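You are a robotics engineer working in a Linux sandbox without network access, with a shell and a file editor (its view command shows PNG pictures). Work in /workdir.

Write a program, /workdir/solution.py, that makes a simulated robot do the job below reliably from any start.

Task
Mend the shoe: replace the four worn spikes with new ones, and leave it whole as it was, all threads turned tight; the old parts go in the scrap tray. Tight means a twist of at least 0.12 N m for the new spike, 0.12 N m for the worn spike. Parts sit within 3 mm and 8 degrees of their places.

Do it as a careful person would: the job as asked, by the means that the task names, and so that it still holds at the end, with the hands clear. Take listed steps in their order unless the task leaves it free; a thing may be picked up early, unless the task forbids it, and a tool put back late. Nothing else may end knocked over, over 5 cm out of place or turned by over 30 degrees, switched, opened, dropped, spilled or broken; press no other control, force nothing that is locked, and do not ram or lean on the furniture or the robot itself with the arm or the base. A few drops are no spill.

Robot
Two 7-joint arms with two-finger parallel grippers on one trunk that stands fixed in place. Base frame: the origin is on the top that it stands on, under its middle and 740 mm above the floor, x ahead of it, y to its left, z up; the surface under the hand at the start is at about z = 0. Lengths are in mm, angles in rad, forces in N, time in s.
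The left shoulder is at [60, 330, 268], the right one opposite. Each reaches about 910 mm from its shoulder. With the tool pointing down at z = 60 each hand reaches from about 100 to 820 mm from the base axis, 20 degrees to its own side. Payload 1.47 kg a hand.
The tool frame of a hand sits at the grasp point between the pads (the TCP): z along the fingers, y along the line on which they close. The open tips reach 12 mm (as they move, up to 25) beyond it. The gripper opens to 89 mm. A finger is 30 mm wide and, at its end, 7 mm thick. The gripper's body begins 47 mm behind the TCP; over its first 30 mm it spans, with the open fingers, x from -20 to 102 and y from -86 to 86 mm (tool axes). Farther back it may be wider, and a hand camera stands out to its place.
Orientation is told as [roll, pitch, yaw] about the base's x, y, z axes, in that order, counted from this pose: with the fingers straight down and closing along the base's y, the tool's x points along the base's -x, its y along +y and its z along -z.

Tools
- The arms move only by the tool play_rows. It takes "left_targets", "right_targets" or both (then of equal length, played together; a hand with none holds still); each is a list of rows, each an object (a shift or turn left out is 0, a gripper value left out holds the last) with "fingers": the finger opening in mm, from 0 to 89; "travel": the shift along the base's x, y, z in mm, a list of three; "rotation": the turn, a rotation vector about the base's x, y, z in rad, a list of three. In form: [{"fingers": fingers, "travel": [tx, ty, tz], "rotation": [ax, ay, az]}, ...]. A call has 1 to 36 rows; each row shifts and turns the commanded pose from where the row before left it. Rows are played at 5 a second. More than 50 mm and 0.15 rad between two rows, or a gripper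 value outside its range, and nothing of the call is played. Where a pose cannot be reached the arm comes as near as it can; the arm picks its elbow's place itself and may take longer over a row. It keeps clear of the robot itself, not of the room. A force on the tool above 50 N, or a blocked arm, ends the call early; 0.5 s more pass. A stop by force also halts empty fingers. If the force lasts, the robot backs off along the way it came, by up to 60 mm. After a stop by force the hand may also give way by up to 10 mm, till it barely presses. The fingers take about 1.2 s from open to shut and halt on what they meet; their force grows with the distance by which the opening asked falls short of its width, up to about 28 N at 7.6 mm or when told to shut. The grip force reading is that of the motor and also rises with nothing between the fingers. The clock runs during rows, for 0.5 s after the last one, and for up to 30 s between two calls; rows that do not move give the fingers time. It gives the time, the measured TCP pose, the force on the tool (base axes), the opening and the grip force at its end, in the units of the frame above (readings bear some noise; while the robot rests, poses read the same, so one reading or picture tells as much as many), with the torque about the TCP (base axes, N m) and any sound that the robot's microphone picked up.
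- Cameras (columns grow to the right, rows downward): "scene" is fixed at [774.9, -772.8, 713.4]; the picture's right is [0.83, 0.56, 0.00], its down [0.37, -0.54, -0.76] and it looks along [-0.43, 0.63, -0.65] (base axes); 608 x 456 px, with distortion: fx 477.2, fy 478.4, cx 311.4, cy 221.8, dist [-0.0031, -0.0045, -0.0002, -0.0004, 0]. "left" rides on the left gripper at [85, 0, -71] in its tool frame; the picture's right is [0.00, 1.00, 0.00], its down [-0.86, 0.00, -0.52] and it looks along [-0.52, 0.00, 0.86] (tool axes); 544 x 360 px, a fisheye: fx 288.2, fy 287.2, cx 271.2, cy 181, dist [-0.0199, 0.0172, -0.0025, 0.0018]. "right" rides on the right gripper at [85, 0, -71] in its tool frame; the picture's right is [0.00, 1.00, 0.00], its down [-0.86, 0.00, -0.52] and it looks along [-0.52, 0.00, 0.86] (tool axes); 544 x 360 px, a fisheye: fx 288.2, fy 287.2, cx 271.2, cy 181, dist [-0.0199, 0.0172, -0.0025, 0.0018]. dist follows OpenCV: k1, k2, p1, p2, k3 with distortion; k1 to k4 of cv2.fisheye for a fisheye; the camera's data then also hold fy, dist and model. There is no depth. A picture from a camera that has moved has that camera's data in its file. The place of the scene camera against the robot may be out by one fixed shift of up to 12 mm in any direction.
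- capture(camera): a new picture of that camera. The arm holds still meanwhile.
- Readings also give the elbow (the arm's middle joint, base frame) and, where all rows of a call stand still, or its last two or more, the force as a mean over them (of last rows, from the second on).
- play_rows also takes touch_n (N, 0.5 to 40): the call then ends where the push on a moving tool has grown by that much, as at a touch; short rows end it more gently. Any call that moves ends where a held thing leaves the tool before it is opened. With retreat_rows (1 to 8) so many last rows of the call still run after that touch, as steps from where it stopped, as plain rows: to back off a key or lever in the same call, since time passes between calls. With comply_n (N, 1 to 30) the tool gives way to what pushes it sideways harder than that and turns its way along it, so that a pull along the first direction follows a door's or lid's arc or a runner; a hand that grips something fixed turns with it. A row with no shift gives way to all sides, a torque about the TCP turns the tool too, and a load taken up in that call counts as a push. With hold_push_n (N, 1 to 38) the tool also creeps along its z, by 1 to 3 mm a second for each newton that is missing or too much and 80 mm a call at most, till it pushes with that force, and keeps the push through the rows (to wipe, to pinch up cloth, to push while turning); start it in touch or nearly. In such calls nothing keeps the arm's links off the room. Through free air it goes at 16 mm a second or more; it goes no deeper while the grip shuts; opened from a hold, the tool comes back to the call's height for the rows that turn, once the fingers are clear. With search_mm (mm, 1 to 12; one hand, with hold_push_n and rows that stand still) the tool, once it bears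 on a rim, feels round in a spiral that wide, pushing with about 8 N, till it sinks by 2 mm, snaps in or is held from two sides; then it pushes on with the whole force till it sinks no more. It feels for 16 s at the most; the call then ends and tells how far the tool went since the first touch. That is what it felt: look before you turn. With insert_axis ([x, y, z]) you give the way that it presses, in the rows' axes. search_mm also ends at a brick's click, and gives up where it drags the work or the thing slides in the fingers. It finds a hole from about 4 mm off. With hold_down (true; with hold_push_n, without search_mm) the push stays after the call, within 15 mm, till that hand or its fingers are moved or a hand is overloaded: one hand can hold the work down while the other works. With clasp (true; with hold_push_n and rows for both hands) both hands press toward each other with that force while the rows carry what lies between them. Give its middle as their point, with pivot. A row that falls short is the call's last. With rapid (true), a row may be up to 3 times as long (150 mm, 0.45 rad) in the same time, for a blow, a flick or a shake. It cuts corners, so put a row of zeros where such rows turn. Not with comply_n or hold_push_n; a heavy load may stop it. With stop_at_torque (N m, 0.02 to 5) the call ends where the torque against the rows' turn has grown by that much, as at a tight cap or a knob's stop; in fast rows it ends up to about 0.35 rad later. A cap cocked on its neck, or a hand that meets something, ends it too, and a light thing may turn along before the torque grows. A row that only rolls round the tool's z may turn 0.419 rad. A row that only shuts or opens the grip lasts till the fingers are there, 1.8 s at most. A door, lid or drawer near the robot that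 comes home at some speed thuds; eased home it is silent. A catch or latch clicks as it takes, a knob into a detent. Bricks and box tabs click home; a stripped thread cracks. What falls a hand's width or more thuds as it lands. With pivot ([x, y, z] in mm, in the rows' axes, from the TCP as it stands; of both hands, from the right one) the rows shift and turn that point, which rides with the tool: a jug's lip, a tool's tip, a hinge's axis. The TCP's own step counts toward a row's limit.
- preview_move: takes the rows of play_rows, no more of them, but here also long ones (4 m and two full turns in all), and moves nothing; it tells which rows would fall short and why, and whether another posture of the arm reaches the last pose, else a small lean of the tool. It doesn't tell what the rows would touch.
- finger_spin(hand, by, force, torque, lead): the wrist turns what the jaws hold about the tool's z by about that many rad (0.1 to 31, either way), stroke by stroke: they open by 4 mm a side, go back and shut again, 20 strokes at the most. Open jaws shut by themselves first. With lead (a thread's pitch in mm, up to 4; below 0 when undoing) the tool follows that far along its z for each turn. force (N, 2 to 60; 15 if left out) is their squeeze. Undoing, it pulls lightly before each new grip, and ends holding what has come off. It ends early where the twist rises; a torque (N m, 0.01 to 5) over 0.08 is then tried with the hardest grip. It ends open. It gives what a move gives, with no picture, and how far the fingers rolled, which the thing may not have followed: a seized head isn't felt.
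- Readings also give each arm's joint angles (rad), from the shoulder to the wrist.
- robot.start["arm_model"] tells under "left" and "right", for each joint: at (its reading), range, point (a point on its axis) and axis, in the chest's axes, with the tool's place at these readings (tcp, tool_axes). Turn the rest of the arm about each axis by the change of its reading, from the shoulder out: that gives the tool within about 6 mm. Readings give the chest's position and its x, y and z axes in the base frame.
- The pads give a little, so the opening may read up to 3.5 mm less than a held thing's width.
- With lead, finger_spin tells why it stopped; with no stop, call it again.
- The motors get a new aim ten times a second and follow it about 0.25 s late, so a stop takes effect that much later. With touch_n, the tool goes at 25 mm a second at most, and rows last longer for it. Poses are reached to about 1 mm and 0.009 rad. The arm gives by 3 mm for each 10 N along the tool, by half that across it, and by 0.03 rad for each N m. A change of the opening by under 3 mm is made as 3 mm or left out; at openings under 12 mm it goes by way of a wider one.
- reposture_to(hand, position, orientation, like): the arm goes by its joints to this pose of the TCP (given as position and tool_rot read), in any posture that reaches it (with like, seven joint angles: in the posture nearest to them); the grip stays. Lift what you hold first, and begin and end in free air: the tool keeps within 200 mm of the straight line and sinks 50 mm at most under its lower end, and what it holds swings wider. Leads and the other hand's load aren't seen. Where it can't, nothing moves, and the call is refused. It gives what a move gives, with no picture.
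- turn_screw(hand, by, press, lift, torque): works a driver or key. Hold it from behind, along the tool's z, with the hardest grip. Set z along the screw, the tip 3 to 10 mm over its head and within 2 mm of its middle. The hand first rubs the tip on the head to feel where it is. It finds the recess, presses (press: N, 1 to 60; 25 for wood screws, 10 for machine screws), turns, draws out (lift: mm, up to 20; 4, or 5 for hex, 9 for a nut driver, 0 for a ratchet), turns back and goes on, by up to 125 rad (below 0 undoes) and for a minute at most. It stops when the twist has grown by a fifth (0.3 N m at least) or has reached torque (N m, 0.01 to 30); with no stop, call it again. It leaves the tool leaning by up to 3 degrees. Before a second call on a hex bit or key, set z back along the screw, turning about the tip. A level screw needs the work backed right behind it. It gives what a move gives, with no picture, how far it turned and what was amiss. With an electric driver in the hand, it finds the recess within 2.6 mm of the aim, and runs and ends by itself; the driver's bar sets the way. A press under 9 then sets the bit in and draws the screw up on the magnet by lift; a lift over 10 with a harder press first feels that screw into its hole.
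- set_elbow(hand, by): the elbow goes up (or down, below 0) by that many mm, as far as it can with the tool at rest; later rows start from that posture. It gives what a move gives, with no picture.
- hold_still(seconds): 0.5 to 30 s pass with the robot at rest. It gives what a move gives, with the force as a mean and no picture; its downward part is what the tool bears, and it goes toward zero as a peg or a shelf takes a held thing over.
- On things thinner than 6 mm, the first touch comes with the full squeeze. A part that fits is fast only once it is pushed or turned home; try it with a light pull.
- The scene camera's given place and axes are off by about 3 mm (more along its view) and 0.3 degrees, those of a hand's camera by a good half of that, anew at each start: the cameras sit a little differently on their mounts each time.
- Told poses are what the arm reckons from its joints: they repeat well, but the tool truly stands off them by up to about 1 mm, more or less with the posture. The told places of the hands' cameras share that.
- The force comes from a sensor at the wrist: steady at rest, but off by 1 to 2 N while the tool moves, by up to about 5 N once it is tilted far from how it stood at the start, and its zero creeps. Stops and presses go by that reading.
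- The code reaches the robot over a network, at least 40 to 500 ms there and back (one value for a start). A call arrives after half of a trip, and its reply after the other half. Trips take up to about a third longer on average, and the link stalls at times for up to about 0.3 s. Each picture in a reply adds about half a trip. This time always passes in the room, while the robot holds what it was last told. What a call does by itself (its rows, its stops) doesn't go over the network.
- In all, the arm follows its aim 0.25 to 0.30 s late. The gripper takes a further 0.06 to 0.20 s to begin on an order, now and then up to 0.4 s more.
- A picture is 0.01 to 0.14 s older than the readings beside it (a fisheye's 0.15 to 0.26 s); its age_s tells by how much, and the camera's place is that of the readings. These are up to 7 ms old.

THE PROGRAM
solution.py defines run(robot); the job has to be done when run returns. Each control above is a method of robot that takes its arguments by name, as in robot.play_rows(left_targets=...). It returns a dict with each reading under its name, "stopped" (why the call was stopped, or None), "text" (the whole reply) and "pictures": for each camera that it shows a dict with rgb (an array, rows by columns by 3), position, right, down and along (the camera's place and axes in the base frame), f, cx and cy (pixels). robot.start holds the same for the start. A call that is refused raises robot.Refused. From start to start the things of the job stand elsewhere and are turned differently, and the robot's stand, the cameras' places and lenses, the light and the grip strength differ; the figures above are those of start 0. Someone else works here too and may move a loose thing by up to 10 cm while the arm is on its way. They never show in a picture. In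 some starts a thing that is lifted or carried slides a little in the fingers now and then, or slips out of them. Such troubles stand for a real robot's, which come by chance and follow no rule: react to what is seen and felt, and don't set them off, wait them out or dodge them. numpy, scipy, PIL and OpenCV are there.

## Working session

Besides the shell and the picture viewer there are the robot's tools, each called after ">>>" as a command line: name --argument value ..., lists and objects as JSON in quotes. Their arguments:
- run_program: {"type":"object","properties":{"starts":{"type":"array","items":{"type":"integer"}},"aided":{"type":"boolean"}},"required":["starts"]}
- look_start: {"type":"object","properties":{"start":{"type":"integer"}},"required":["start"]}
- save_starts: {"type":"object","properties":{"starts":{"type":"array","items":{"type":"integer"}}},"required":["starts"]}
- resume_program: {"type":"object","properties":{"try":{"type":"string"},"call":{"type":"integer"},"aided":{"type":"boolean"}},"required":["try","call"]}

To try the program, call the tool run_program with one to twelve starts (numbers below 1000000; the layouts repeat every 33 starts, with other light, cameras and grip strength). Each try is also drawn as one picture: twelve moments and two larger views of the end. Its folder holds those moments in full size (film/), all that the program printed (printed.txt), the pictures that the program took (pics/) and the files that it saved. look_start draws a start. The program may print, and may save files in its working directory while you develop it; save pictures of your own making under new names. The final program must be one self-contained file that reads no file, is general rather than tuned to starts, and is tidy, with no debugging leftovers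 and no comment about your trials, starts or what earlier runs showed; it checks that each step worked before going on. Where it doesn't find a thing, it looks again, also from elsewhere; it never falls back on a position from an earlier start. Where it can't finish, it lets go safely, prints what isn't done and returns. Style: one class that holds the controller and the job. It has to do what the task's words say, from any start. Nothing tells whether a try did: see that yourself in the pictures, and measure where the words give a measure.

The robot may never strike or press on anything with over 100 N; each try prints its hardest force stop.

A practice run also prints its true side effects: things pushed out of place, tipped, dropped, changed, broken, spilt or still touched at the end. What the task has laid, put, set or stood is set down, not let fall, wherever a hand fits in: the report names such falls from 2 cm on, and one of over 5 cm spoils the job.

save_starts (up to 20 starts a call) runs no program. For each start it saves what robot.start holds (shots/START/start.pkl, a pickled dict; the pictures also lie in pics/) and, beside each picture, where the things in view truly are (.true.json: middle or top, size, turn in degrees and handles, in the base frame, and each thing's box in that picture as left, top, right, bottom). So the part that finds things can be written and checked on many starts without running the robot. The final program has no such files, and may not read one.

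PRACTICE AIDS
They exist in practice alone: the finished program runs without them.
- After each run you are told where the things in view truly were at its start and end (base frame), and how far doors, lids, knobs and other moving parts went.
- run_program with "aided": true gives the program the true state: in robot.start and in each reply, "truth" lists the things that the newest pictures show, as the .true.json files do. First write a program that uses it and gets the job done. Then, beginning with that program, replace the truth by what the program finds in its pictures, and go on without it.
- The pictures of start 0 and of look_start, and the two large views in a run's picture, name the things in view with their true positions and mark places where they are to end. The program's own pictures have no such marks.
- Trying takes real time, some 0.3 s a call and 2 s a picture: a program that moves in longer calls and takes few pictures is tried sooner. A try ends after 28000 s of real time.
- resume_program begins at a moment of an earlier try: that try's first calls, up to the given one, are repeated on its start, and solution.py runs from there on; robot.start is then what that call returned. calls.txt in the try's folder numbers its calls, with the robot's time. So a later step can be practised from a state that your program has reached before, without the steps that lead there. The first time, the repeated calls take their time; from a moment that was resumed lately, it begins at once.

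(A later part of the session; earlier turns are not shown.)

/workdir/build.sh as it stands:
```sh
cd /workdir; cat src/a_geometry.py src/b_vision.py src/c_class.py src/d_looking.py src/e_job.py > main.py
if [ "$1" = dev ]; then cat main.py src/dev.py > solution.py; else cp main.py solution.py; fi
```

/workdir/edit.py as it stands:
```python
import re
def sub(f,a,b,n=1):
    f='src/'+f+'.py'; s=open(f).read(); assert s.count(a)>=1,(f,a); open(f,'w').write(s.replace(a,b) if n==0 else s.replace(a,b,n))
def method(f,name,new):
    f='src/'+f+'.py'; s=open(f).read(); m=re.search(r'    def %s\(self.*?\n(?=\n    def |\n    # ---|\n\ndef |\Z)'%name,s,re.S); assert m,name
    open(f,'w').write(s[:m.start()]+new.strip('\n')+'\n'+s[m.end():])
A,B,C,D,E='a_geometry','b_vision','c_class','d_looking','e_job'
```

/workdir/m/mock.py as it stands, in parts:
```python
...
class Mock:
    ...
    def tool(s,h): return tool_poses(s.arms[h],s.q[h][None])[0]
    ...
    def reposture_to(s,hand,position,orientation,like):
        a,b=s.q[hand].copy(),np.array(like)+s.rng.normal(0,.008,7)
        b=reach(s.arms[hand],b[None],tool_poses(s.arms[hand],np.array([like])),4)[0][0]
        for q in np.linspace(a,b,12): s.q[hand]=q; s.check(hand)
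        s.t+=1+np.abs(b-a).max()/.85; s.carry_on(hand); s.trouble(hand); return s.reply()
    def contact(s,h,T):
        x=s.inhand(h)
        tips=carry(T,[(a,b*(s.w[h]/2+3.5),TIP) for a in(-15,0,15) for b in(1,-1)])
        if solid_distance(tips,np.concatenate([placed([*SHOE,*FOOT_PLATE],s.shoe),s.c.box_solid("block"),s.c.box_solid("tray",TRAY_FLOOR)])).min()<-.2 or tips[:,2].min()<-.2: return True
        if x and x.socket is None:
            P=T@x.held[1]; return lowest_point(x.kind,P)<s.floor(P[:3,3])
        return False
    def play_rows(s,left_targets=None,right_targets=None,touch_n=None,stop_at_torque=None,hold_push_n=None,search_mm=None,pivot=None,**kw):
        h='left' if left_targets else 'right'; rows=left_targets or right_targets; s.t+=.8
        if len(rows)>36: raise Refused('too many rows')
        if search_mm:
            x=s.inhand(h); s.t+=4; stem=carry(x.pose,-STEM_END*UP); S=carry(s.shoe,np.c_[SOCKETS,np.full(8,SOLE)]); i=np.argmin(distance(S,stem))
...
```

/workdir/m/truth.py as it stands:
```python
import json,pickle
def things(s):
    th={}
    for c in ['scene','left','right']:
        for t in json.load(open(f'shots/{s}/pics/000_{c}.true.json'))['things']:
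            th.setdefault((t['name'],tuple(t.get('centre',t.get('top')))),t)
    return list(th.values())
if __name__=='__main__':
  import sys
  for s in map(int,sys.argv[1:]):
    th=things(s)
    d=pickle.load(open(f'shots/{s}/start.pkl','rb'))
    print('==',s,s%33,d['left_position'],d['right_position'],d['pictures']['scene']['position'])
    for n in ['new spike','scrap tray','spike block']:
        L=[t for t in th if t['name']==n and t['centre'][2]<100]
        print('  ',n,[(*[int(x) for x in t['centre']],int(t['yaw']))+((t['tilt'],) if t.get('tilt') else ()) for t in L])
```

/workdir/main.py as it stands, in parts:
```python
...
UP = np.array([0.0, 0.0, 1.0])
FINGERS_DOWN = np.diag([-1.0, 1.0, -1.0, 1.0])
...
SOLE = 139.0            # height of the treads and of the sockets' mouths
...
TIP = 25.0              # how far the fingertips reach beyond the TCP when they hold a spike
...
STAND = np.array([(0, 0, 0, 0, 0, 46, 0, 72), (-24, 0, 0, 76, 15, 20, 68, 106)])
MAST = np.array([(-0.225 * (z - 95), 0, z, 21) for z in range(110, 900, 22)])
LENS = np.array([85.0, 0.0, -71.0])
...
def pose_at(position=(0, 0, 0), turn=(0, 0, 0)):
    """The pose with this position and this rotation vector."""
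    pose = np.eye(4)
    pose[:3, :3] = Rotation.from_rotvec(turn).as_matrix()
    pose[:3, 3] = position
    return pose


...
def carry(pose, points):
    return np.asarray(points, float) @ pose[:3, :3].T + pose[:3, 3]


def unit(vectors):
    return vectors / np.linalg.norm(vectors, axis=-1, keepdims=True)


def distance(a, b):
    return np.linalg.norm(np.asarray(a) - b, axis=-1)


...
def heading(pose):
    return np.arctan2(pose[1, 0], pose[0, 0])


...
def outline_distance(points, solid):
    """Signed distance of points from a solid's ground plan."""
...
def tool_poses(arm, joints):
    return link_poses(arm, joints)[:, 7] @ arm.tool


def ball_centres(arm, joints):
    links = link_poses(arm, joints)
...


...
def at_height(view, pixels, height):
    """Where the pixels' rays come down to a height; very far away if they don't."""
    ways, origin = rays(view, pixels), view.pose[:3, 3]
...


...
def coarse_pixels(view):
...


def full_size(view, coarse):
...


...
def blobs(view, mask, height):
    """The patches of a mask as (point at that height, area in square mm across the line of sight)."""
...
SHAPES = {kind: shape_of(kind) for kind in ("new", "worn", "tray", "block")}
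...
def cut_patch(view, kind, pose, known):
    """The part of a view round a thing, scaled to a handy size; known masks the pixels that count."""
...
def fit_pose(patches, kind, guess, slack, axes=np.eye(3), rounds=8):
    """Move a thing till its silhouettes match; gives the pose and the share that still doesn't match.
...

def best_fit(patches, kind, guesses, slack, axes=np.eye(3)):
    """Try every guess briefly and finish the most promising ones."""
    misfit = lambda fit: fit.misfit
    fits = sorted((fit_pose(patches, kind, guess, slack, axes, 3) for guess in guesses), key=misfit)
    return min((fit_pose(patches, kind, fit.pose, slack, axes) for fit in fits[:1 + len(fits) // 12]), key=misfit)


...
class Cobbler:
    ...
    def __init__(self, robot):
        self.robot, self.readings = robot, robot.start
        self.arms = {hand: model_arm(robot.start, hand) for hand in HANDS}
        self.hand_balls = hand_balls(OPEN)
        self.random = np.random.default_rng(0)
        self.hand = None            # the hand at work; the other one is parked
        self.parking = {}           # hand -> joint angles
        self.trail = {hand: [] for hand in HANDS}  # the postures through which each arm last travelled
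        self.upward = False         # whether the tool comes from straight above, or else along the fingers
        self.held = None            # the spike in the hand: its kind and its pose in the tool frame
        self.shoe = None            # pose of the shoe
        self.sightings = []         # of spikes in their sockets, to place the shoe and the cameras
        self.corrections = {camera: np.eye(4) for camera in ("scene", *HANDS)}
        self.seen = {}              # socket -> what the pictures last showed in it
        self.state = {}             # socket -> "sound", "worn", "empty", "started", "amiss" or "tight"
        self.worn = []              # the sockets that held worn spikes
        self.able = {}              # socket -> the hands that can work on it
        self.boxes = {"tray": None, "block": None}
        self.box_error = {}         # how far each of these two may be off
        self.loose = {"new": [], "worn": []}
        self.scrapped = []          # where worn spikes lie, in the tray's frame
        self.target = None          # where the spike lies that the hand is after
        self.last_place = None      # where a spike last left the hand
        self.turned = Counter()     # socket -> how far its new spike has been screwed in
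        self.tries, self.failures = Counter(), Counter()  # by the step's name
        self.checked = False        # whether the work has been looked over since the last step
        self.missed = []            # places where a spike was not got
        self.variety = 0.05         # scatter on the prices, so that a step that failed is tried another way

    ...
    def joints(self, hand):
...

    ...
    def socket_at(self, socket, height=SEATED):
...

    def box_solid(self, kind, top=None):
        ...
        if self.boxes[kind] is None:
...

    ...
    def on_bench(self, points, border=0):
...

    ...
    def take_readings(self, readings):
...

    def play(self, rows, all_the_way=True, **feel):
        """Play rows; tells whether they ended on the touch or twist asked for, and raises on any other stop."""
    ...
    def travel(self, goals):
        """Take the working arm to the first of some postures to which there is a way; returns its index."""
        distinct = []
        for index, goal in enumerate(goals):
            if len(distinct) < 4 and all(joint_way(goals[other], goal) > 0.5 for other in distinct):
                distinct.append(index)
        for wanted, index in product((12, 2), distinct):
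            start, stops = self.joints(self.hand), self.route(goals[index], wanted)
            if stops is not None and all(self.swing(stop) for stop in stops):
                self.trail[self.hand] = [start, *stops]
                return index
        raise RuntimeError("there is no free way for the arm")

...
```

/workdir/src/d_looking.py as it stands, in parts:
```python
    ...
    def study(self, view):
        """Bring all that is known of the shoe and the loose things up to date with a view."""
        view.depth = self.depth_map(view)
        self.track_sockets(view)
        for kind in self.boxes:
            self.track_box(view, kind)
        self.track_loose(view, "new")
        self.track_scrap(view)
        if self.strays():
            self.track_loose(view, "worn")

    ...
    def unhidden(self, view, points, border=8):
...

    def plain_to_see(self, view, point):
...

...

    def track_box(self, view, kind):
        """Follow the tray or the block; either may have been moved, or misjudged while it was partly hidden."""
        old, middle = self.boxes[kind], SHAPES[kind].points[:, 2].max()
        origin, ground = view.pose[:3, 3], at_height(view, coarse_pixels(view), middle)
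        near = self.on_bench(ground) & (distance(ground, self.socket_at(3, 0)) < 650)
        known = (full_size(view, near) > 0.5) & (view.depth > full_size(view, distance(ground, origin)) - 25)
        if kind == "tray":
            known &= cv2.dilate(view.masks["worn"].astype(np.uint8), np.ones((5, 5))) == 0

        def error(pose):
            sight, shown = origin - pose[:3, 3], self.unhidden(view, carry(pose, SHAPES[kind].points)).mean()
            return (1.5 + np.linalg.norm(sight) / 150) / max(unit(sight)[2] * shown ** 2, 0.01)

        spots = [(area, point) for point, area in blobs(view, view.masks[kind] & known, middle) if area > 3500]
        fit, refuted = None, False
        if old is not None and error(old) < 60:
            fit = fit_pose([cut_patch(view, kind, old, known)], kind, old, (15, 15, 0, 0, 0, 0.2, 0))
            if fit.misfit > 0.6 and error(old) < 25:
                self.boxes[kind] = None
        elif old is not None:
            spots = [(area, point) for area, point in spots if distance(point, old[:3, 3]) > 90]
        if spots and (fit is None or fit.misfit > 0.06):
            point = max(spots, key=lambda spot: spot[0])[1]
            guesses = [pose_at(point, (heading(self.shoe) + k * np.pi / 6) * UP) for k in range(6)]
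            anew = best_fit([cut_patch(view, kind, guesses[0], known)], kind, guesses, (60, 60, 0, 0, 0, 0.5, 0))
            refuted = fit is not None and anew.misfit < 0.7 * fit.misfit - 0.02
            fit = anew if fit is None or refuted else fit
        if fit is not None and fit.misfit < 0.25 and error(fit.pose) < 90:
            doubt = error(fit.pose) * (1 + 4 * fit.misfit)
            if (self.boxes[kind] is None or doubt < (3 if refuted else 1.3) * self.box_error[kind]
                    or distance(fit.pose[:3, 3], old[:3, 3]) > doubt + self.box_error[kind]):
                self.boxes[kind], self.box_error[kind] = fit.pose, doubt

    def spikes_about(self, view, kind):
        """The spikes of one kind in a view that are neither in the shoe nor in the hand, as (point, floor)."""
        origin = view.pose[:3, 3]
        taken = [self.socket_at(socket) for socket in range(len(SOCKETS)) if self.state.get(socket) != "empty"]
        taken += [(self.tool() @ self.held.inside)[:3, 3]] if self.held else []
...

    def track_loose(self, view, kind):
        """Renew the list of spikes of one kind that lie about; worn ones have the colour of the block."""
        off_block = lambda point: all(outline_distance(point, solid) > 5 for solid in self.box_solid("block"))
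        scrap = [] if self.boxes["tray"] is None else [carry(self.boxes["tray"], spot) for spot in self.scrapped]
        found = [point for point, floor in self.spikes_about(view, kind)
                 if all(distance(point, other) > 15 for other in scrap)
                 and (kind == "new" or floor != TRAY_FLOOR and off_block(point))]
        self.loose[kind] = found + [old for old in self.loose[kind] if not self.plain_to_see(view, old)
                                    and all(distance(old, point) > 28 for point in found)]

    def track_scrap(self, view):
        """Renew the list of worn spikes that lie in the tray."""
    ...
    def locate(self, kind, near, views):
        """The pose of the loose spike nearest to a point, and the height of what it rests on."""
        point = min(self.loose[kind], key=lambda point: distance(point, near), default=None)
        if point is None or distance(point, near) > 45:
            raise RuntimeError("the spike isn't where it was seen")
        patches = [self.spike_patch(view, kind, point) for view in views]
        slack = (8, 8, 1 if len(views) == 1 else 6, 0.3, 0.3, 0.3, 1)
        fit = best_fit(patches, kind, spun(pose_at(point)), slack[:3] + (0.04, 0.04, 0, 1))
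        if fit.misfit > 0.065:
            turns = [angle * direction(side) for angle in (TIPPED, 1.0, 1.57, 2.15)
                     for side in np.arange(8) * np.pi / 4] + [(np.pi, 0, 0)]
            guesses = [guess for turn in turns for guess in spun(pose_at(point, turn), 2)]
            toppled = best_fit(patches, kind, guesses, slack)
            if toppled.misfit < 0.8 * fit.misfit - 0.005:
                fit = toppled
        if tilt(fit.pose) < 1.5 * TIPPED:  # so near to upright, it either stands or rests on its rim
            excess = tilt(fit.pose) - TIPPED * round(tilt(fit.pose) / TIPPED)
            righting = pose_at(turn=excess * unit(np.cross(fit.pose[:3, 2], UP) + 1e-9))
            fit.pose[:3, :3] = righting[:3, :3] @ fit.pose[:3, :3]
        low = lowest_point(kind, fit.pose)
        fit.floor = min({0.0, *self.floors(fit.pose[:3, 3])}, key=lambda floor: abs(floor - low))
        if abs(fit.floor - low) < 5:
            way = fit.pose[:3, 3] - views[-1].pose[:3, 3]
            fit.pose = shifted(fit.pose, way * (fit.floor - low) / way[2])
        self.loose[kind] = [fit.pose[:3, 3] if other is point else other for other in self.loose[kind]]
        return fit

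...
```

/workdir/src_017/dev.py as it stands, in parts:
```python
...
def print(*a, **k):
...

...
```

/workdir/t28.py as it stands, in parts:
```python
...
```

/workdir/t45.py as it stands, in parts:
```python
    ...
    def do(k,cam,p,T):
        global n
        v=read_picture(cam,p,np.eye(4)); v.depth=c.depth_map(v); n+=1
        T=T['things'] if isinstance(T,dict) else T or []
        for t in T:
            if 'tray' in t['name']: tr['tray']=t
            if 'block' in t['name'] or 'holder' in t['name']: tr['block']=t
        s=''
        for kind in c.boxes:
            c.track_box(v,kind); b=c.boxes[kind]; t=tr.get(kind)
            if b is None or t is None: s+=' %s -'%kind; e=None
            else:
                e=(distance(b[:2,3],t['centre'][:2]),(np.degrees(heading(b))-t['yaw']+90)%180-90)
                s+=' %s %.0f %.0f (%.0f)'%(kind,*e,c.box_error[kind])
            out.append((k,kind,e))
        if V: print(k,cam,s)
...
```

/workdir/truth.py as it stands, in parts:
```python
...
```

```bash
cd /workdir; cat > /tmp/e.py <<'EOF'
from edit import *
method(D,'track_box','''
    def track_box(self, view, kind):
        """Follow the tray or the block. Either may have been moved, and one view seldom shows all of it."""
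        old, middle = self.boxes[kind], SHAPES[kind].points[:, 2].max()
        origin, ground = view.pose[:3, 3], at_height(view, coarse_pixels(view), middle)
        near = self.on_bench(ground) & (distance(ground, self.socket_at(3, 0)) < 650)
        known = (full_size(view, near) > 0.5) & (view.depth > full_size(view, distance(ground, origin)) - 25)
        if kind == "tray":
            known &= cv2.dilate(view.masks["worn"].astype(np.uint8), np.ones((5, 5))) == 0

        def error(pose):
            sight, shown = origin - pose[:3, 3], self.unhidden(view, carry(pose, SHAPES[kind].points)).mean()
            return (1.5 + np.linalg.norm(sight) / 150) / max(unit(sight)[2] * shown ** 2, 0.01)

        def found(patches, point):
            guesses = [pose_at(point, (heading(self.shoe) + k * np.pi / 6) * UP) for k in range(6)]
            return best_fit(patches, kind, guesses, (60, 60, 0, 0, 0, 0.5, 0))

        settled = lambda patch, pose: fit_pose([patch], kind, pose, (6, 6, 0, 0, 0, 0.1, 0))
        if old is not None and error(old) < 25 and settled(cut_patch(view, kind, old, known), old).misfit > 0.6:
            self.boxes[kind], self.box_patches[kind] = None, []
        area, point = max(((area, tuple(point)) for point, area in blobs(view, view.masks[kind] & known, middle)), default=(0, None))
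        if area < 3500:
            return
        patch = cut_patch(view, kind, pose_at(point), known)
        alone = found([patch], point)
        if alone.misfit > 0.25 or error(alone.pose) > 90:
            return
        patch.error, patch.misfit = error(alone.pose) * (1 + 4 * alone.misfit), alone.misfit
        patches = self.box_patches[kind] + [patch]
        pose = found(patches, alone.pose[:3, 3]).pose
        refit = settled(patch, pose)
        if refit.misfit > alone.misfit + 0.1 or distance(refit.pose[:3, 3], pose[:3, 3]) > 4 + patch.error / 2:
            patches, pose = [patch], alone.pose
        self.box_patches[kind] = sorted(patches, key=lambda patch: patch.error)[:3]
        self.boxes[kind] = settled(self.box_patches[kind][0], pose).pose
''')
sub(C,'''        self.box_error = {}         # how far each of these two may be off''','''        self.box_patches = {"tray": [], "block": []}  # the best views of each where it now stands''')
EOF
cp -r src src_018; python /tmp/e.py; sed -i 's/c.box_error\[kind\]/len(c.box_patches[kind])/' t45.py; sh build.sh;  (OMP_NUM_THREADS=1 python t45.py runs/018_start{35,36,37,38,39,41} runs/017* > /tmp/a1.txt 2>&1 &  OMP_NUM_THREADS=1 python t45.py runs/018_start{42,43,44,45,47,48} runs/014* runs/015* > /tmp/a2.txt 2>&1; wait); cat /tmp/a1.txt /tmp/a2.txt
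```

```text
018_start35 cpu/view 0.14 
  T .......................................... 
  B ..........................................
018_start36 cpu/view 0.14 
  T ---.................................. 
  B .....................................
018_start37 cpu/view 0.15 
  T ............................................ 
  B ............................................
018_start38 cpu/view 0.15 
  T ................................................ 
  B ................................................
018_start39 cpu/view 0.14 
  T o.............................................. 
  B ooo..o.........................................
018_start41 cpu/view 0.15 
  T ........................................... 
  B ...........................................
017_start13 cpu/view 0.15 
  T ooooooo.................................. 
  B o........................................
017_start22 cpu/view 0.11 
  T oo......................................... 
  B ---........................................
017_start26 cpu/view 0.14 
  T ---...................................................................... 
  B o........................................................................
018_start42 cpu/view 0.15 
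  T X................................... 
  B ---.................................
018_start43 cpu/view 0.15 
  T ooo............................................ 
  B ---............................................
018_start44 cpu/view 0.12 
  T ---......................................... 
  B o...........................................
018_start45 cpu/view 0.16 
  T o.................................... 
  B ---..................................
018_start47 cpu/view 0.13 
  T ---........................................... 
  B o.................................oooooooooooo
018_start48 cpu/view 0.14 
  T ooooo..X........................................................ 
  B o......................................ooooooooooooooo..........
014_start0 cpu/view 0.13 
  T o............................................... 
  B o.............................o.................
014_start1 cpu/view 0.14 
  T ----...................................................... 
  B ..........................................................
014_start20 cpu/view 0.12 
  T oo................................................................... 
  B -----................................................................
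014_start22 cpu/view 0.16 
  T oo....... 
  B ---------
015_start13 cpu/view 0.17 
  T ooooooo..................................................................... 
  B o...........................................................................
015_start22 cpu/view 0.13 
  T oo................................................................................ 
  B ---..............................................XXXXX...Xo................X......
015_start25 cpu/view 0.14 
  T o..................................................... 
  B ---oooooooooooo.......................................
015_start26 cpu/view 0.16 
  T ---....o...................................................................................... 
  B o.............................................................................................
015_start7 cpu/view 0.15 
  T ..................................................... 
  B ooo..................................................
```

```bash
cd /workdir; cat > t46.py <<'EOF'
import main,sys,os
from main import *
K=os.environ.get('K','tray')
_fp=main.fit_pose; _bf=main.best_fit; depth=[0]
def fp(p,kind,*a,**k):
    r=_fp(p,kind,*a,**k)
    if kind==K and not depth[0]: print('     local %.3f'%r.misfit,r.pose[:2,3].round(),round(np.degrees(heading(r.pose))),'err %.0f'%getattr(p[0],'error',0),end=';')
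    return r
def bf(p,kind,*a,**k):
    depth[0]+=1; r=_bf(p,kind,*a,**k); depth[0]-=1
    if kind==K: print('     global%d %.3f'%(len(p),r.misfit),r.pose[:2,3].round(),round(np.degrees(heading(r.pose))),end=';')
    return r
main.fit_pose=fp; main.best_fit=bf
exec(open('t45.py').read())
EOF
V=1 python t46.py runs/018_start48 2>&1| head -10| sed 's/     / /g';  K=block V=1 python t46.py runs/015_start22 2>&1| sed -n '48,61p;76,78p'| sed 's/     / /g'; K=block V=1 python t46.py runs/018_start47 2>&1| sed -n '33,37p'| sed 's/     / /g'
```

```text
 global1 0.110 [202. -20.] 45; global1 0.108 [203. -20.] 46; local 0.109 [202. -20.] 46 err 63; local 0.109 [202. -20.] 46 err 63;0 scene  tray 16 1 (1) block 11 0 (1)
0 right  tray 16 1 (1) block 2 0 (2)
0 left  tray 16 1 (1) block 2 0 (3)
11 left  tray 16 1 (1) block 2 0 (3)
13 left  tray 16 1 (1) block 2 0 (3)
 local 0.084 [188. -18.] 47 err 0; global1 0.112 [205.   4.] 138; global2 0.163 [192. -16.] 44; local 0.079 [187. -17.] 46 err 12; local 0.079 [187. -17.] 46 err 12;15 left  tray 4 1 (2) block 2 0 (3)
 global1 0.089 [184. -15.] 45; global3 0.151 [191. -16.] 45; local 0.087 [186. -16.] 46 err 71; local 0.077 [187. -17.] 45 err 12;17 left  tray 4 0 (3) block 2 0 (3)
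 local 0.044 [186. -23.] 45 err 0; global1 0.135 [209.  -4.] 135; global4 0.144 [211.   3.] -43; local 0.135 [209.  -4.] -47 err 11; local 0.135 [209.  -4.] -47 err 11;41 left  tray 28 88 (3) block 2 0 (3)
 local 0.225 [208.  -7.] -44 err 0; global1 0.071 [186. -24.] 46; global4 0.137 [189. -20.] 45; local 0.069 [186. -24.] 45 err 16; local 0.052 [186. -23.] 45 err 11;47 left  tray 2 -0 (3) block 2 0 (3)
 local 0.148 [185. -19.] 45 err 0; global1 0.153 [185. -19.] 45; global4 0.101 [187. -20.] 45; local 0.150 [186. -19.] 45 err 24; local 0.053 [186. -23.] 45 err 11;51 left  tray 2 -0 (3) block 2 0 (3)
385 left  tray 2 0 (3) block 3 -1 (3)
391 left  tray 2 0 (3) block 3 -1 (3)
 local 0.029 [ 274. -223.] -73 err 0; global1 0.031 [ 273. -222.] -73; global4 0.073 [ 278. -239.] -73; local 0.033 [ 274. -223.] -73 err 22; local 0.030 [ 273. -222.] -73 err 22;392 scene  tray 2 0 (3) block 20 0 (1)
395 left  tray 2 0 (3) block 20 0 (1)
408 left  tray 2 0 (3) block 20 0 (1)
410 scene  tray 2 0 (3) block 20 0 (1)
411 left  tray 2 0 (3) block 20 0 (1)
 local 0.022 [ 277. -245.] -72 err 0; global1 0.021 [ 277. -245.] -73; global2 0.134 [ 277. -237.] 18; local 0.125 [ 278. -243.] 18 err 7; local 0.022 [ 277. -245.] -73 err 7;413 left  tray 2 0 (3) block 3 0 (1)
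415 left  tray 2 0 (3) block 3 0 (1)
 global1 0.033 [ 277. -242.] -72; global2 0.025 [ 277. -245.] -73; local 0.031 [ 277. -242.] -72 err 39; local 0.024 [ 277. -245.] -72 err 7;433 left  tray 2 0 (3) block 3 1 (2)
 local 0.073 [ 274. -222.] -72 err 0; global1 0.083 [ 273. -220.] -72; global3 0.134 [ 277. -241.] -71; local 0.072 [ 274. -222.] -72 err 27; local 0.083 [ 273. -220.] -72 err 27;435 scene  tray 2 0 (3) block 22 1 (1)
 global1 0.032 [ 277. -243.] -72; global2 0.167 [ 277. -231.] 21; local 0.049 [ 283. -240.] 18 err 43; local 0.110 [ 275. -225.] 18 err 27;436 left  tray 2 0 (3) block 18 -89 (2)
 local 0.122 [ 278. -242.] 18 err 0; global1 0.021 [ 276. -245.] -73; global3 0.133 [ 277. -241.] -71; local 0.022 [ 276. -245.] -73 err 7; local 0.022 [ 276. -245.] -73 err 7;438 left  tray 2 0 (3) block 3 0 (3)
451 left  tray 2 0 (3) block 3 0 (3)
 local 0.028 [ 274. -223.] -73 err 0; global1 0.030 [ 273. -222.] -73; global4 0.086 [ 277. -243.] -72; local 0.035 [ 274. -223.] -73 err 23; local 0.031 [ 273. -222.] -73 err 23;520 scene  tray 2 0 (3) block 20 0 (1)
 local 0.053 [ 276. -239.] -72 err 0; global1 0.053 [ 276. -240.] -73; global2 0.105 [ 276. -232.] 18; local 0.105 [ 278. -238.] 12 err 13; local 0.105 [ 278. -238.] 12 err 13;521 left  tray 2 0 (3) block 4 85 (2)
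 global1 0.050 [ 274. -240.] -73; global3 0.123 [ 276. -233.] 18; local 0.052 [ 280. -237.] 17 err 37; local 0.107 [ 278. -237.] 13 err 13;523 left  tray 2 0 (3) block 5 86 (3)
281 right  tray 3 -0 (3) block 2 0 (3)
287 right  tray 3 -0 (3) block 2 0 (3)
 local 0.022 [ 501. -430.] -45 err 0; global1 0.021 [ 501. -430.] -45; global4 0.090 [ 492. -434.] -44; local 0.021 [ 501. -430.] -45 err 9; local 0.020 [ 501. -430.] -45 err 9;288 scene  tray 3 -0 (3) block 11 0 (1)
293 right  tray 3 -0 (3) block 11 0 (1)
298 right  tray 3 -0 (3) block 11 0 (1)
```

```bash
cd /workdir; cat > /tmp/e.py <<'EOF'
from edit import *
method(D,'track_box','''
    def track_box(self, view, kind):
        """Follow the tray or the block. Either may have been moved, and one view seldom shows all of it."""
        old, middle = self.boxes[kind], SHAPES[kind].points[:, 2].max()
        origin, ground = view.pose[:3, 3], at_height(view, coarse_pixels(view), middle)
        near = self.on_bench(ground) & (distance(ground, self.socket_at(3, 0)) < 650)
        known = (full_size(view, near) > 0.5) & (view.depth > full_size(view, distance(ground, origin)) - 25)
        if kind == "tray":
            known &= cv2.dilate(view.masks["worn"].astype(np.uint8), np.ones((5, 5))) == 0

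        def error(pose):
            sight, shown = origin - pose[:3, 3], self.unhidden(view, carry(pose, SHAPES[kind].points)).mean()
            return (1.5 + np.linalg.norm(sight) / 150) / max(unit(sight)[2] * shown ** 2, 0.01)

        def found(patches, point, likely):
            guesses = [pose_at(point, (heading(self.shoe) + k * np.pi / 6) * UP) for k in range(6)]
            guesses += [pose for pose in likely if pose is not None]
            return best_fit(patches, kind, guesses, (60, 60, 0, 0, 0, 0.5, 0), finish=3)

        def settled(patch, pose):
            return fit_pose([patch], kind, pose, (6, 6, 0, 0, 0, 0.1, 0))

        if old is not None and error(old) < 25 and settled(cut_patch(view, kind, old, known), old).misfit > 0.6:
            self.boxes[kind], self.box_patches[kind] = None, []
        spots = [spot for spot in blobs(view, view.masks[kind] & known, middle) if spot[1] > 3500]
        if not spots:
            return
        point = max(spots, key=lambda spot: spot[1])[0]
        new = cut_patch(view, kind, pose_at(point), known)
        fit = found([new], point, [old])
        new.error, new.misfit = error(fit.pose) * (1 + 4 * fit.misfit), fit.misfit
        if new.misfit > 0.25 or new.error > 120:
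            return
        patches = [new]
        if self.box_patches[kind]:
            best = self.box_patches[kind][0]
            both = found(self.box_patches[kind] + [new], fit.pose[:3, 3], [old, fit.pose]).pose
            now, then = settled(new, both), settled(best, both)
            if (max(now.misfit - new.misfit, then.misfit - best.misfit) < 0.1
                    and distance(now.pose[:3, 3], then.pose[:3, 3]) < new.error + best.error):
                patches, fit = patches + self.box_patches[kind], now if new.error < 1.3 * best.error else then
        self.boxes[kind], self.box_patches[kind] = fit.pose, sorted(patches, key=lambda patch: patch.error)[:3]
''')
sub(B,'''def best_fit(patches, kind, guesses, slack, axes=np.eye(3)):''','''def best_fit(patches, kind, guesses, slack, axes=np.eye(3), finish=1):''')
sub(B,'fits[:1 + len(fits) // 12]','fits[:finish + len(fits) // 12]')
EOF
python /tmp/e.py; sh build.sh;  (OMP_NUM_THREADS=1 python t45.py runs/018_start{35,36,37,38,39,41} runs/017* > /tmp/a1.txt 2>&1 &  OMP_NUM_THREADS=1 python t45.py runs/018_start{42,43,44,45,47,48} runs/014* runs/015* > /tmp/a2.txt 2>&1; wait); cat /tmp/a1.txt /tmp/a2.txt
```

```text
018_start35 cpu/view 0.18 
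  T .oo....................................... 
  B ..........................................
018_start36 cpu/view 0.18 
  T ---.................................. 
  B .....................................
018_start37 cpu/view 0.20 
  T ............................................ 
  B ............................................
018_start38 cpu/view 0.21 
  T ................................................ 
  B ................................................
018_start39 cpu/view 0.18 
  T o.............................................. 
  B ooo............................................
018_start41 cpu/view 0.21 
  T ........................................... 
  B ...........................................
017_start13 cpu/view 0.19 
  T ooooooo.................................. 
  B o........................................
017_start22 cpu/view 0.15 
  T oo......................................... 
  B ---........................................
017_start26 cpu/view 0.18 
  T ---...................................................................... 
  B o........................................................................
018_start42 cpu/view 0.20 
  T X................................... 
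  B ---.................................
018_start43 cpu/view 0.20 
  T ooo............................................ 
  B ---............................................
018_start44 cpu/view 0.16 
  T ---......................................... 
  B o...........................................
018_start45 cpu/view 0.20 
  T o.................................... 
  B ---..................................
018_start47 cpu/view 0.16 
  T ---........................................... 
  B o.............................................
018_start48 cpu/view 0.18 
  T ooooo........oooo............................................... 
  B o...............................................................
014_start0 cpu/view 0.17 
  T -............................................... 
  B o...............................................
014_start1 cpu/view 0.18 
  T ----...................................................... 
  B ..........................................................
014_start20 cpu/view 0.15 
  T o.................................................................... 
  B -----................................................................
014_start22 cpu/view 0.19 
  T oo...oooo 
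  B ---------
015_start13 cpu/view 0.22 
  T ooooooo..................................................................... 
  B o...........................................................................
015_start22 cpu/view 0.16 
  T oo................................................................................ 
  B ---...............................................................................
015_start25 cpu/view 0.18 
  T o..................................................... 
  B ---...oooooo................oooooooooo................
015_start26 cpu/view 0.20 
  T ---....o...................................................................................... 
  B o.............................................................................................
015_start7 cpu/view 0.20 
  T o.................................................... 
  B ooo..................................................
```

```bash
cd /workdir; cat > /tmp/e.py <<'EOF'
from edit import *
sub(A,'''MAST = np.array([(-0.225 * (z - 95), 0, z, 21) for z in range(110, 900, 22)])''',
'''MAST = np.array([(max(-160, (95 - z) / 4), 0, z, 22) for z in range(110, 790, 22)] + [(-125, 0, 825, 110)])''')
sub(C,'''        self.upward = False ''','''        self.knocks = 0             # each one makes the arms keep farther off things on their way
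        self.upward = False ''')
method(C,'swing','''
    def reposture(self, posture):
        pose = tool_poses(self.arms[self.hand], posture[None])[0]
        angles = Rotation.from_matrix((pose @ FINGERS_DOWN)[:3, :3]).as_euler("xyz")
        self.take_readings(self.robot.reposture_to(hand=self.hand, position=pose[:3, 3].tolist(),
                                                   orientation=angles.tolist(), like=posture.tolist()))
        return self.readings["stopped"]

    def swing(self, goal):
        """By the joints to a posture, in legs that keep the tool near a straight line; tells whether it got there."""
        arm = self.arms[self.hand]
        legs = [(self.joints(self.hand), goal)]
        while legs:
            start, end = legs.pop()
            way = tool_poses(arm, np.linspace(start, end, 15))[:, :3, 3]
            bulge, sag = distance(way, np.linspace(way[0], way[-1], 15)).max(), way[[0, -1], 2].min() - way[:, 2].min()
            if bulge > 110 or sag > 25:
                legs += [((start + end) / 2, end), (start, (start + end) / 2)]
                continue
            try:
                stopped = self.reposture(end)
            except self.robot.Refused:
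                return False
            if stopped:
                self.knocks += 1
                self.reposture(start)
                raise RuntimeError(stopped)
            if distance(*ball_centres(arm, np.array([self.joints(self.hand), end]))).max() > 45:
                return False
        return True
''')
sub(C,'''product((12, 2), distinct)''','''product(sorted({12 + 30 * min(self.knocks, 2), 12, 2}, reverse=True), distinct)''')
sub(D,'''        slack = (8, 8, 1 if len(views) == 1 else 6, 0.3, 0.3, 0.3, 1)
''','''        sights = unit(np.array([point - view.pose[:3, 3] for view in views]))
        slack = (8, 8, 6 if distance(sights[:, None], sights).max() > 0.3 else 1, 0.3, 0.3, 0.3, 1)
''')
sub(D,'''        if abs(fit.floor - low) < 5:''','''        if low < fit.floor + 5:''')
method(D,'track_loose','''
    def track_loose(self, view, kind):
        """Renew the list of spikes of one kind that lie about; worn ones have the colour of the block."""
        scrap = [] if self.boxes["tray"] is None else [carry(self.boxes["tray"], spot) for spot in self.scrapped]
        boxes = np.concatenate([self.box_solid("block") + (0, 0, 0, 0, 0, 5, 0, 0), self.box_solid("tray")])
        found = [point for point, _ in self.spikes_about(view, kind)]
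        hidden = [old for old in self.loose[kind]
                  if not self.plain_to_see(view, old) and all(distance(old, point) > 28 for point in found)]
        self.loose[kind] = [point for point in found + hidden if all(distance(point, other) > 15 for other in scrap)
                            and (kind == "new" or all(outline_distance(point, box) > 0 for box in boxes))]
''')
sub(E,'''            return False
        self.play([{}] * 2, hold_push_n=8, search_mm=5)''','''            return False
        if self.tool()[2, 3] < SOLE + TIP + 0.6:  # the fingertips touch, so the spike sits too deep between them
            self.held.inside[2, 3] -= 4
            return False
        self.play([{}] * 2, hold_push_n=8, search_mm=5)''')
EOF
python /tmp/e.py; sh build.sh; cat mock.py; cat mockall.sh
```

```text
"""Kinematic stand-in for the robot: logic and planner tests only."""
import sys,pickle,time,os,traceback,numpy as np,cv2
import main as M
from main import *
from cam import shoepose
from truth import things
np.set_printoptions(precision=2,suppress=True,linewidth=160)
M.time=Record(sleep=lambda s:None)
class Refused(Exception): pass
class Mock:
    Refused=Refused
    def __init__(s,n,slip=0,moves=0,seed=0):
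        s.rng=np.random.default_rng(seed); s.slip=slip; s.moves=moves
        s.start=pickle.load(open(f'shots/{n}/start.pkl','rb')); th=things(n); o,a=shoepose(th)
        s.shoe=pose_at((*o,0),a*UP); s.arms={h:model_arm(s.start,h) for h in HANDS}
        s.q={h:np.array(s.start[h+'_joint angles']) for h in HANDS}; s.w=dict.fromkeys(HANDS,88.8); s.t=0; s.calls=0; s.pics=0
        s.spikes=[]
        for t in th:
            if t['name'] in('new spike','worn spike'):
                c=np.array(t['centre'],float); k=t['name'].split()[0]
                P=pose_at(c,np.radians(t['yaw'])*UP)@pose_at(turn=(np.radians(t.get('tilt',0)),0,0))
                if c[2]>100:
                    i=int(np.argmin(distance(carry(s.shoe,np.c_[SOCKETS,np.zeros(8)])[:,:2],c[:2])))
                    P[:3,3]=carry(s.shoe,(*SOCKETS[i],SEATED)); s.spikes.append(Record(kind=k,pose=P,socket=i,turn=7.,held=None,orig=True))
                else:
                    P[2,3]-=lowest_point(k,P); s.spikes.append(Record(kind=k,pose=P,socket=None,turn=0,held=None,orig=False))
        g=lambda nm,d:next((pose_at(t['centre'],np.radians(t['yaw'])*UP) for t in th if t['name']==nm),s.shoe@pose_at(d))
        s.box={'tray':g('scrap tray',(-326,-4,15)),'block':g('spike block',(133,-3,8))}
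        if n%33==22: s.box['block']=pose_at((277,-242,8),np.radians(-73)*UP)
        s.c=Cobbler(s); s.c.shoe=s.shoe; s.c.boxes=s.box; s.minspare=99; s.falls=[]
        s.start=dict(s.start); s.start['pictures']={c:s.render(c,p) for c,p in s.start['pictures'].items()}
    def tool(s,h): return tool_poses(s.arms[h],s.q[h][None])[0]
    def reply(s,stopped=None,text=''):
        r={'stopped':stopped,'text':text,'time':s.t}; s.calls+=1
        for h in HANDS:
            T=s.tool(h); r[h+'_position']=T[:3,3].tolist(); r[h+'_tool_rot']=Rotation.from_matrix((T@FINGERS_DOWN)[:3,:3]).as_euler('xyz').tolist()
            r[h+'_joint angles']=s.q[h].tolist(); r[h+'_grip_width']=s.w[h]; r[h+'_force']=[0,0,0]; r[h+'_torque']=[0,0,0]
        return r
    def render(s,cam,p=None):
        p=dict(p or s.start['pictures'][cam])
        if cam!='scene':
            T=s.tool(cam); p['position']=carry(T,LENS); p['right']=T[:3,:3]@(0,1,0); p['down']=T[:3,:3]@unit(np.array([-.857,0,-.515])); p['along']=T[:3,:3]@unit(np.array([-.515,0,.857]))
        v=read_picture(cam,dict(p,rgb=np.full_like(p['rgb'],128)),np.eye(4)); o=v.pose[:3,3]; F=3
        im=np.full((v.size[1]*F,v.size[0]*F,3),128,np.uint8); items=[]
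        def poly(pts,col,d):
            if ((pts-o)@v.pose[:3,2]).min()>5: items.append((d,pts,col))
        for k,B in s.box.items(): poly(carry(B,SHAPES[k].points),(170,50,45) if k=='tray' else (170,135,95),1e5)
        for x,y,_,_,_,r,b,t in placed(SHOE,s.shoe):
            poly(np.array([(x+r*np.cos(a),y+r*np.sin(a),z) for a in np.arange(16)*np.pi/8 for z in(b,t)]),(50,50,52),9000)
        for sp in s.spikes:
            col=(230,105,50) if sp.kind=='new' else (140,116,85); sh=SHAPES[sp.kind]; pts=carry(sp.pose,sh.points)
            d=distance(sp.pose[:3,3],o)+(10000 if sp.pose[2,3]<100 and not sp.held else 0)
            for part in sh.parts: poly(pts[part],col,d)
            if (o-sp.pose[:3,3])@sp.pose[:3,2]<0: poly(pts[sh.stem],(150,150,150),d-.1)
        for b in np.concatenate([MAST]+[np.c_[ball_centres(s.arms[h],s.q[h][None])[0],s.arms[h].radius] for h in HANDS]):
            if distance(b[:3],o)>b[3]+25:
                w=unit(b[:3]-o); u=unit(np.cross(w,(.3,.5,.8))); n=np.cross(w,u)
                poly(np.array([b[:3]+.9*b[3]*(np.cos(a)*u+np.sin(a)*n) for a in np.arange(12)*np.pi/6]),(30,30,30) if b[3]<26 else (235,235,235),distance(b[:3],o)+(0 if b[2]>100 else 10000))
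        for d,pts,col in sorted(items,key=lambda i:-i[0]):
            cv2.fillConvexPoly(im,cv2.convexHull(np.clip(((project(v,pts)+.5)*F-.5)*8,-1e6,1e6).astype(np.int32)),col,shift=3)
        p['rgb']=cv2.resize(im,v.size,interpolation=cv2.INTER_AREA); return p
    def capture(s,camera):
        s.t+=.5; s.pics+=1; p=s.render(camera)
        if os.environ.get('PICS'): cv2.imwrite(f'v/m{s.pics:03d}.png',p['rgb'][...,::-1])
        return {'pictures':{camera:p}}
    def check(s,h):
        s.c.readings=s.reply(); s.calls-=1; s.c.hand=h; a=s.arms[h]; C=ball_centres(a,s.q[h][None])[0]; m=a.link>=2
        big=m&(a.radius>10)
        d=(np.minimum(np.minimum(solid_distance(C,s.c.solids()),C[:,2]),ball_distance(C,s.c.other_arm(h)))-a.radius)[big].min()
        if d<min(s.minspare,4):
            import inspect; k=(np.minimum(np.minimum(solid_distance(C,s.c.solids()),C[:,2]),ball_distance(C,s.c.other_arm(h)))-a.radius)[big].argmin()
            print('    [close] %.1f'%d,h,[f.function for f in inspect.stack(0)[2:7]],'L',a.link[big][k],'r',a.radius[big][k],C[big][k].round(),s.q[h])
        s.minspare=min(s.minspare,d)
    def inhand(s,h): return next((x for x in s.spikes if x.held and x.held[0]==h),None)
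    def floor(s,p): return s.c.floors(p)[0]
    def drop(s,x,wild=False):
        x.held=None
        if x.socket is not None: return
        f=s.floor(x.pose[:3,3]); fall=lowest_point(x.kind,x.pose)-f
        if fall>8: s.falls.append(round(fall))
        t=tilt(x.pose); z=x.pose[:3,2]; ax=unit(np.cross(UP,z)+1e-9)
        if wild: t=s.rng.uniform(0,np.pi); x.pose[:2,3]+=s.rng.normal(0,40,2); f=s.floor(x.pose[:3,3])
        new=0 if t<np.radians(16) else TIPPED if t<np.radians(65) else np.pi/2 if t<np.radians(115) else np.pi
        P=pose_at(turn=ax*(new-tilt(x.pose)))@x.pose; P[:3,3]=x.pose[:3,3]; P[2,3]+=f-lowest_point(x.kind,P); x.pose=P
    def carry_on(s,h):
        x=s.inhand(h)
        if x and x.socket is None:
            x.pose=s.tool(h)@x.held[1]
    def trouble(s,h):
        x=s.inhand(h)
        if x and x.socket is None and s.rng.random()<s.slip: s.w[h]=0; s.drop(x,True); print('   [slip]',x.kind,x.pose[:3,3],np.degrees(tilt(x.pose)))
        if s.moves and s.rng.random()<.05:
            s.moves-=1; x=s.rng.choice([x for x in s.spikes if x.socket is None and not x.held and x.kind=='new'] or [None])
            for _ in range(50):
                if x is None: break
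                p=x.pose[:3,3]+np.append(s.rng.uniform(-70,70,2),0)
                if solid_distance(p[None],s.c.solids())[0]>30: x.pose[:3,3]=p; print('   [moved]',p); break
    def reposture_to(s,hand,position,orientation,like):
        a,b=s.q[hand].copy(),np.array(like)+s.rng.normal(0,.008,7)
        b=reach(s.arms[hand],b[None],tool_poses(s.arms[hand],np.array([like])),4)[0][0]
        for q in np.linspace(a,b,12): s.q[hand]=q; s.check(hand)
        s.t+=1+np.abs(b-a).max()/.85; s.carry_on(hand); s.trouble(hand); return s.reply()
    def contact(s,h,T):
        x=s.inhand(h)
        tips=carry(T,[(a,b*(s.w[h]/2+3.5),TIP) for a in(-15,0,15) for b in(1,-1)])
        if solid_distance(tips,np.concatenate([placed([*SHOE,*FOOT_PLATE],s.shoe),s.c.box_solid("block"),s.c.box_solid("tray",TRAY_FLOOR)])).min()<-.2 or tips[:,2].min()<-.2: return True
        if x and x.socket is None:
            P=T@x.held[1]; return lowest_point(x.kind,P)<s.floor(P[:3,3])
        return False
    def play_rows(s,left_targets=None,right_targets=None,touch_n=None,stop_at_torque=None,hold_push_n=None,search_mm=None,pivot=None,**kw):
        h='left' if left_targets else 'right'; rows=left_targets or right_targets; s.t+=.8
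        if len(rows)>36: raise Refused('too many rows')
        if search_mm:
            x=s.inhand(h); s.t+=4; stem=carry(x.pose,-STEM_END*UP); S=carry(s.shoe,np.c_[SOCKETS,np.full(8,SOLE)]); i=np.argmin(distance(S,stem))
            if distance(S[i,:2],stem[:2])<4.5:
                s.q[h]=reach(s.arms[h],s.q[h][None],shifted(s.tool(h),S[i]-stem-1.7*UP)[None],3)[0][0]; s.carry_on(h); x.socket=int(i); x.turn=0
            return s.reply('it sank')
        for row in rows:
            d,r=np.array(row.get('travel',(0,0,0)),float),np.array(row.get('rotation',(0,0,0)),float); s.t+=.2
            if np.linalg.norm(d)>50 or np.linalg.norm(r)>(.419 if abs(r[2])>.99*np.linalg.norm(r) else .15): raise Refused('row too long')
            T=s.tool(h); G=pose_at(T[:3,3]+d,r)@shifted(T,-T[:3,3]); x=s.inhand(h)
            if x and x.socket is not None:
                x.turn-=r[2]
                if x.turn>6.7 and stop_at_torque and r[2]<0 and x.turn>6.55+2.4*stop_at_torque: x.turn=min(x.turn,7); return s.reply('torque')
                x.turn=min(x.turn,7)
                x.pose[:3,3]=carry(s.shoe,(*SOCKETS[x.socket],SEATED+(7-max(x.turn,0))*3/6.283))
                if d[2]>.9 and x.turn>.5: continue
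                if d[2]>.9: x.socket=None; x.orig=False; x.held=(h,np.linalg.inv(T)@x.pose)
            elif touch_n==12:
                y=min((y for y in s.spikes if y.socket is None),key=lambda y:distance(y.pose[:3,3],carry(T,TIP*UP)))
                y.pose=pose_at((*(y.pose[:3,3]+d)[:2],8),TIPPED*np.cross(d,UP)/np.linalg.norm(d))
            elif touch_n and s.contact(h,G):
                for k in range(1,11):
                    G=shifted(T,d*k/10)
                    if s.contact(h,G): break
                s.q[h]=reach(s.arms[h],s.q[h][None],G[None],3)[0][0]; s.carry_on(h); return s.reply('touch')
            q,ok=reach(s.arms[h],s.q[h][None],G[None],4)
            if not ok[0] or np.any(q<s.arms[h].limits[0]) or np.any(q>s.arms[h].limits[1]): return s.reply(None,'out of reach')
            s.q[h]=q[0]; s.carry_on(h); s.check(h)
            if 'fingers' in row:
                s.t+=.6; s.w[h]=row['fingers']
                if row['fingers']>26 and x: s.drop(x)
                elif row['fingers']<20:
                    for x in s.spikes:
                        I=np.linalg.inv(s.tool(h))@x.pose
                        if abs(I[0,3])<19 and abs(I[1,3])<6 and 5<I[2,3]<TIP+3: I[1,3]=0; x.held=(h,I); s.w[h]=24.4; break
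        return s.reply()
    def verdict(s):
        ok=all(x.socket is not None and x.turn>6.8 if x.kind=='new' else x.socket is None and not x.held and s.floor(x.pose[:3,3])==TRAY_FLOOR for x in s.spikes)
        return '%s sim %.0fs calls %d pics %d minclear %.1f falls %s'%('OK ' if ok else 'BAD',s.t,s.calls,s.pics,s.minspare,s.falls)
if __name__=='__main__':
    import io,contextlib
    for n in map(int,sys.argv[1:]):
        m=Mock(n,float(os.environ.get('SLIP',0)),int(os.environ.get('MOVES',0)),n+int(os.environ.get('SEED',0))); t=time.time(); buf=io.StringIO()
        with contextlib.redirect_stdout(sys.stdout if os.environ.get('V') else buf):
            try: run(m)
            except Exception: traceback.print_exc(file=sys.stdout)
        print(n,m.verdict(),'cpu %.0fs'%(time.time()-t),flush=True)
        for l in buf.getvalue().split('\n'):
            if l.startswith((' ','Not','Look','Trace')) or 'Error' in l: print('    ',l,flush=True)
cd /workdir; pkill -f mock.py; export OMP_NUM_THREADS=1; cp main.py mock.py cam.py truth.py m/; cd m; out=$1; shift; nohup python mock.py "$@" > ../$out 2>&1 &
```

```bash
cd /workdir; sh build.sh dev; sh mockall.sh mock_a.txt $(seq 0 32); sleep 100; cat mock_a.txt
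```

```text
0 OK  sim 682s calls 354 pics 42 minclear 14.1 falls [] cpu 42s
1 OK  sim 658s calls 339 pics 34 minclear 10.1 falls [] cpu 54s
```

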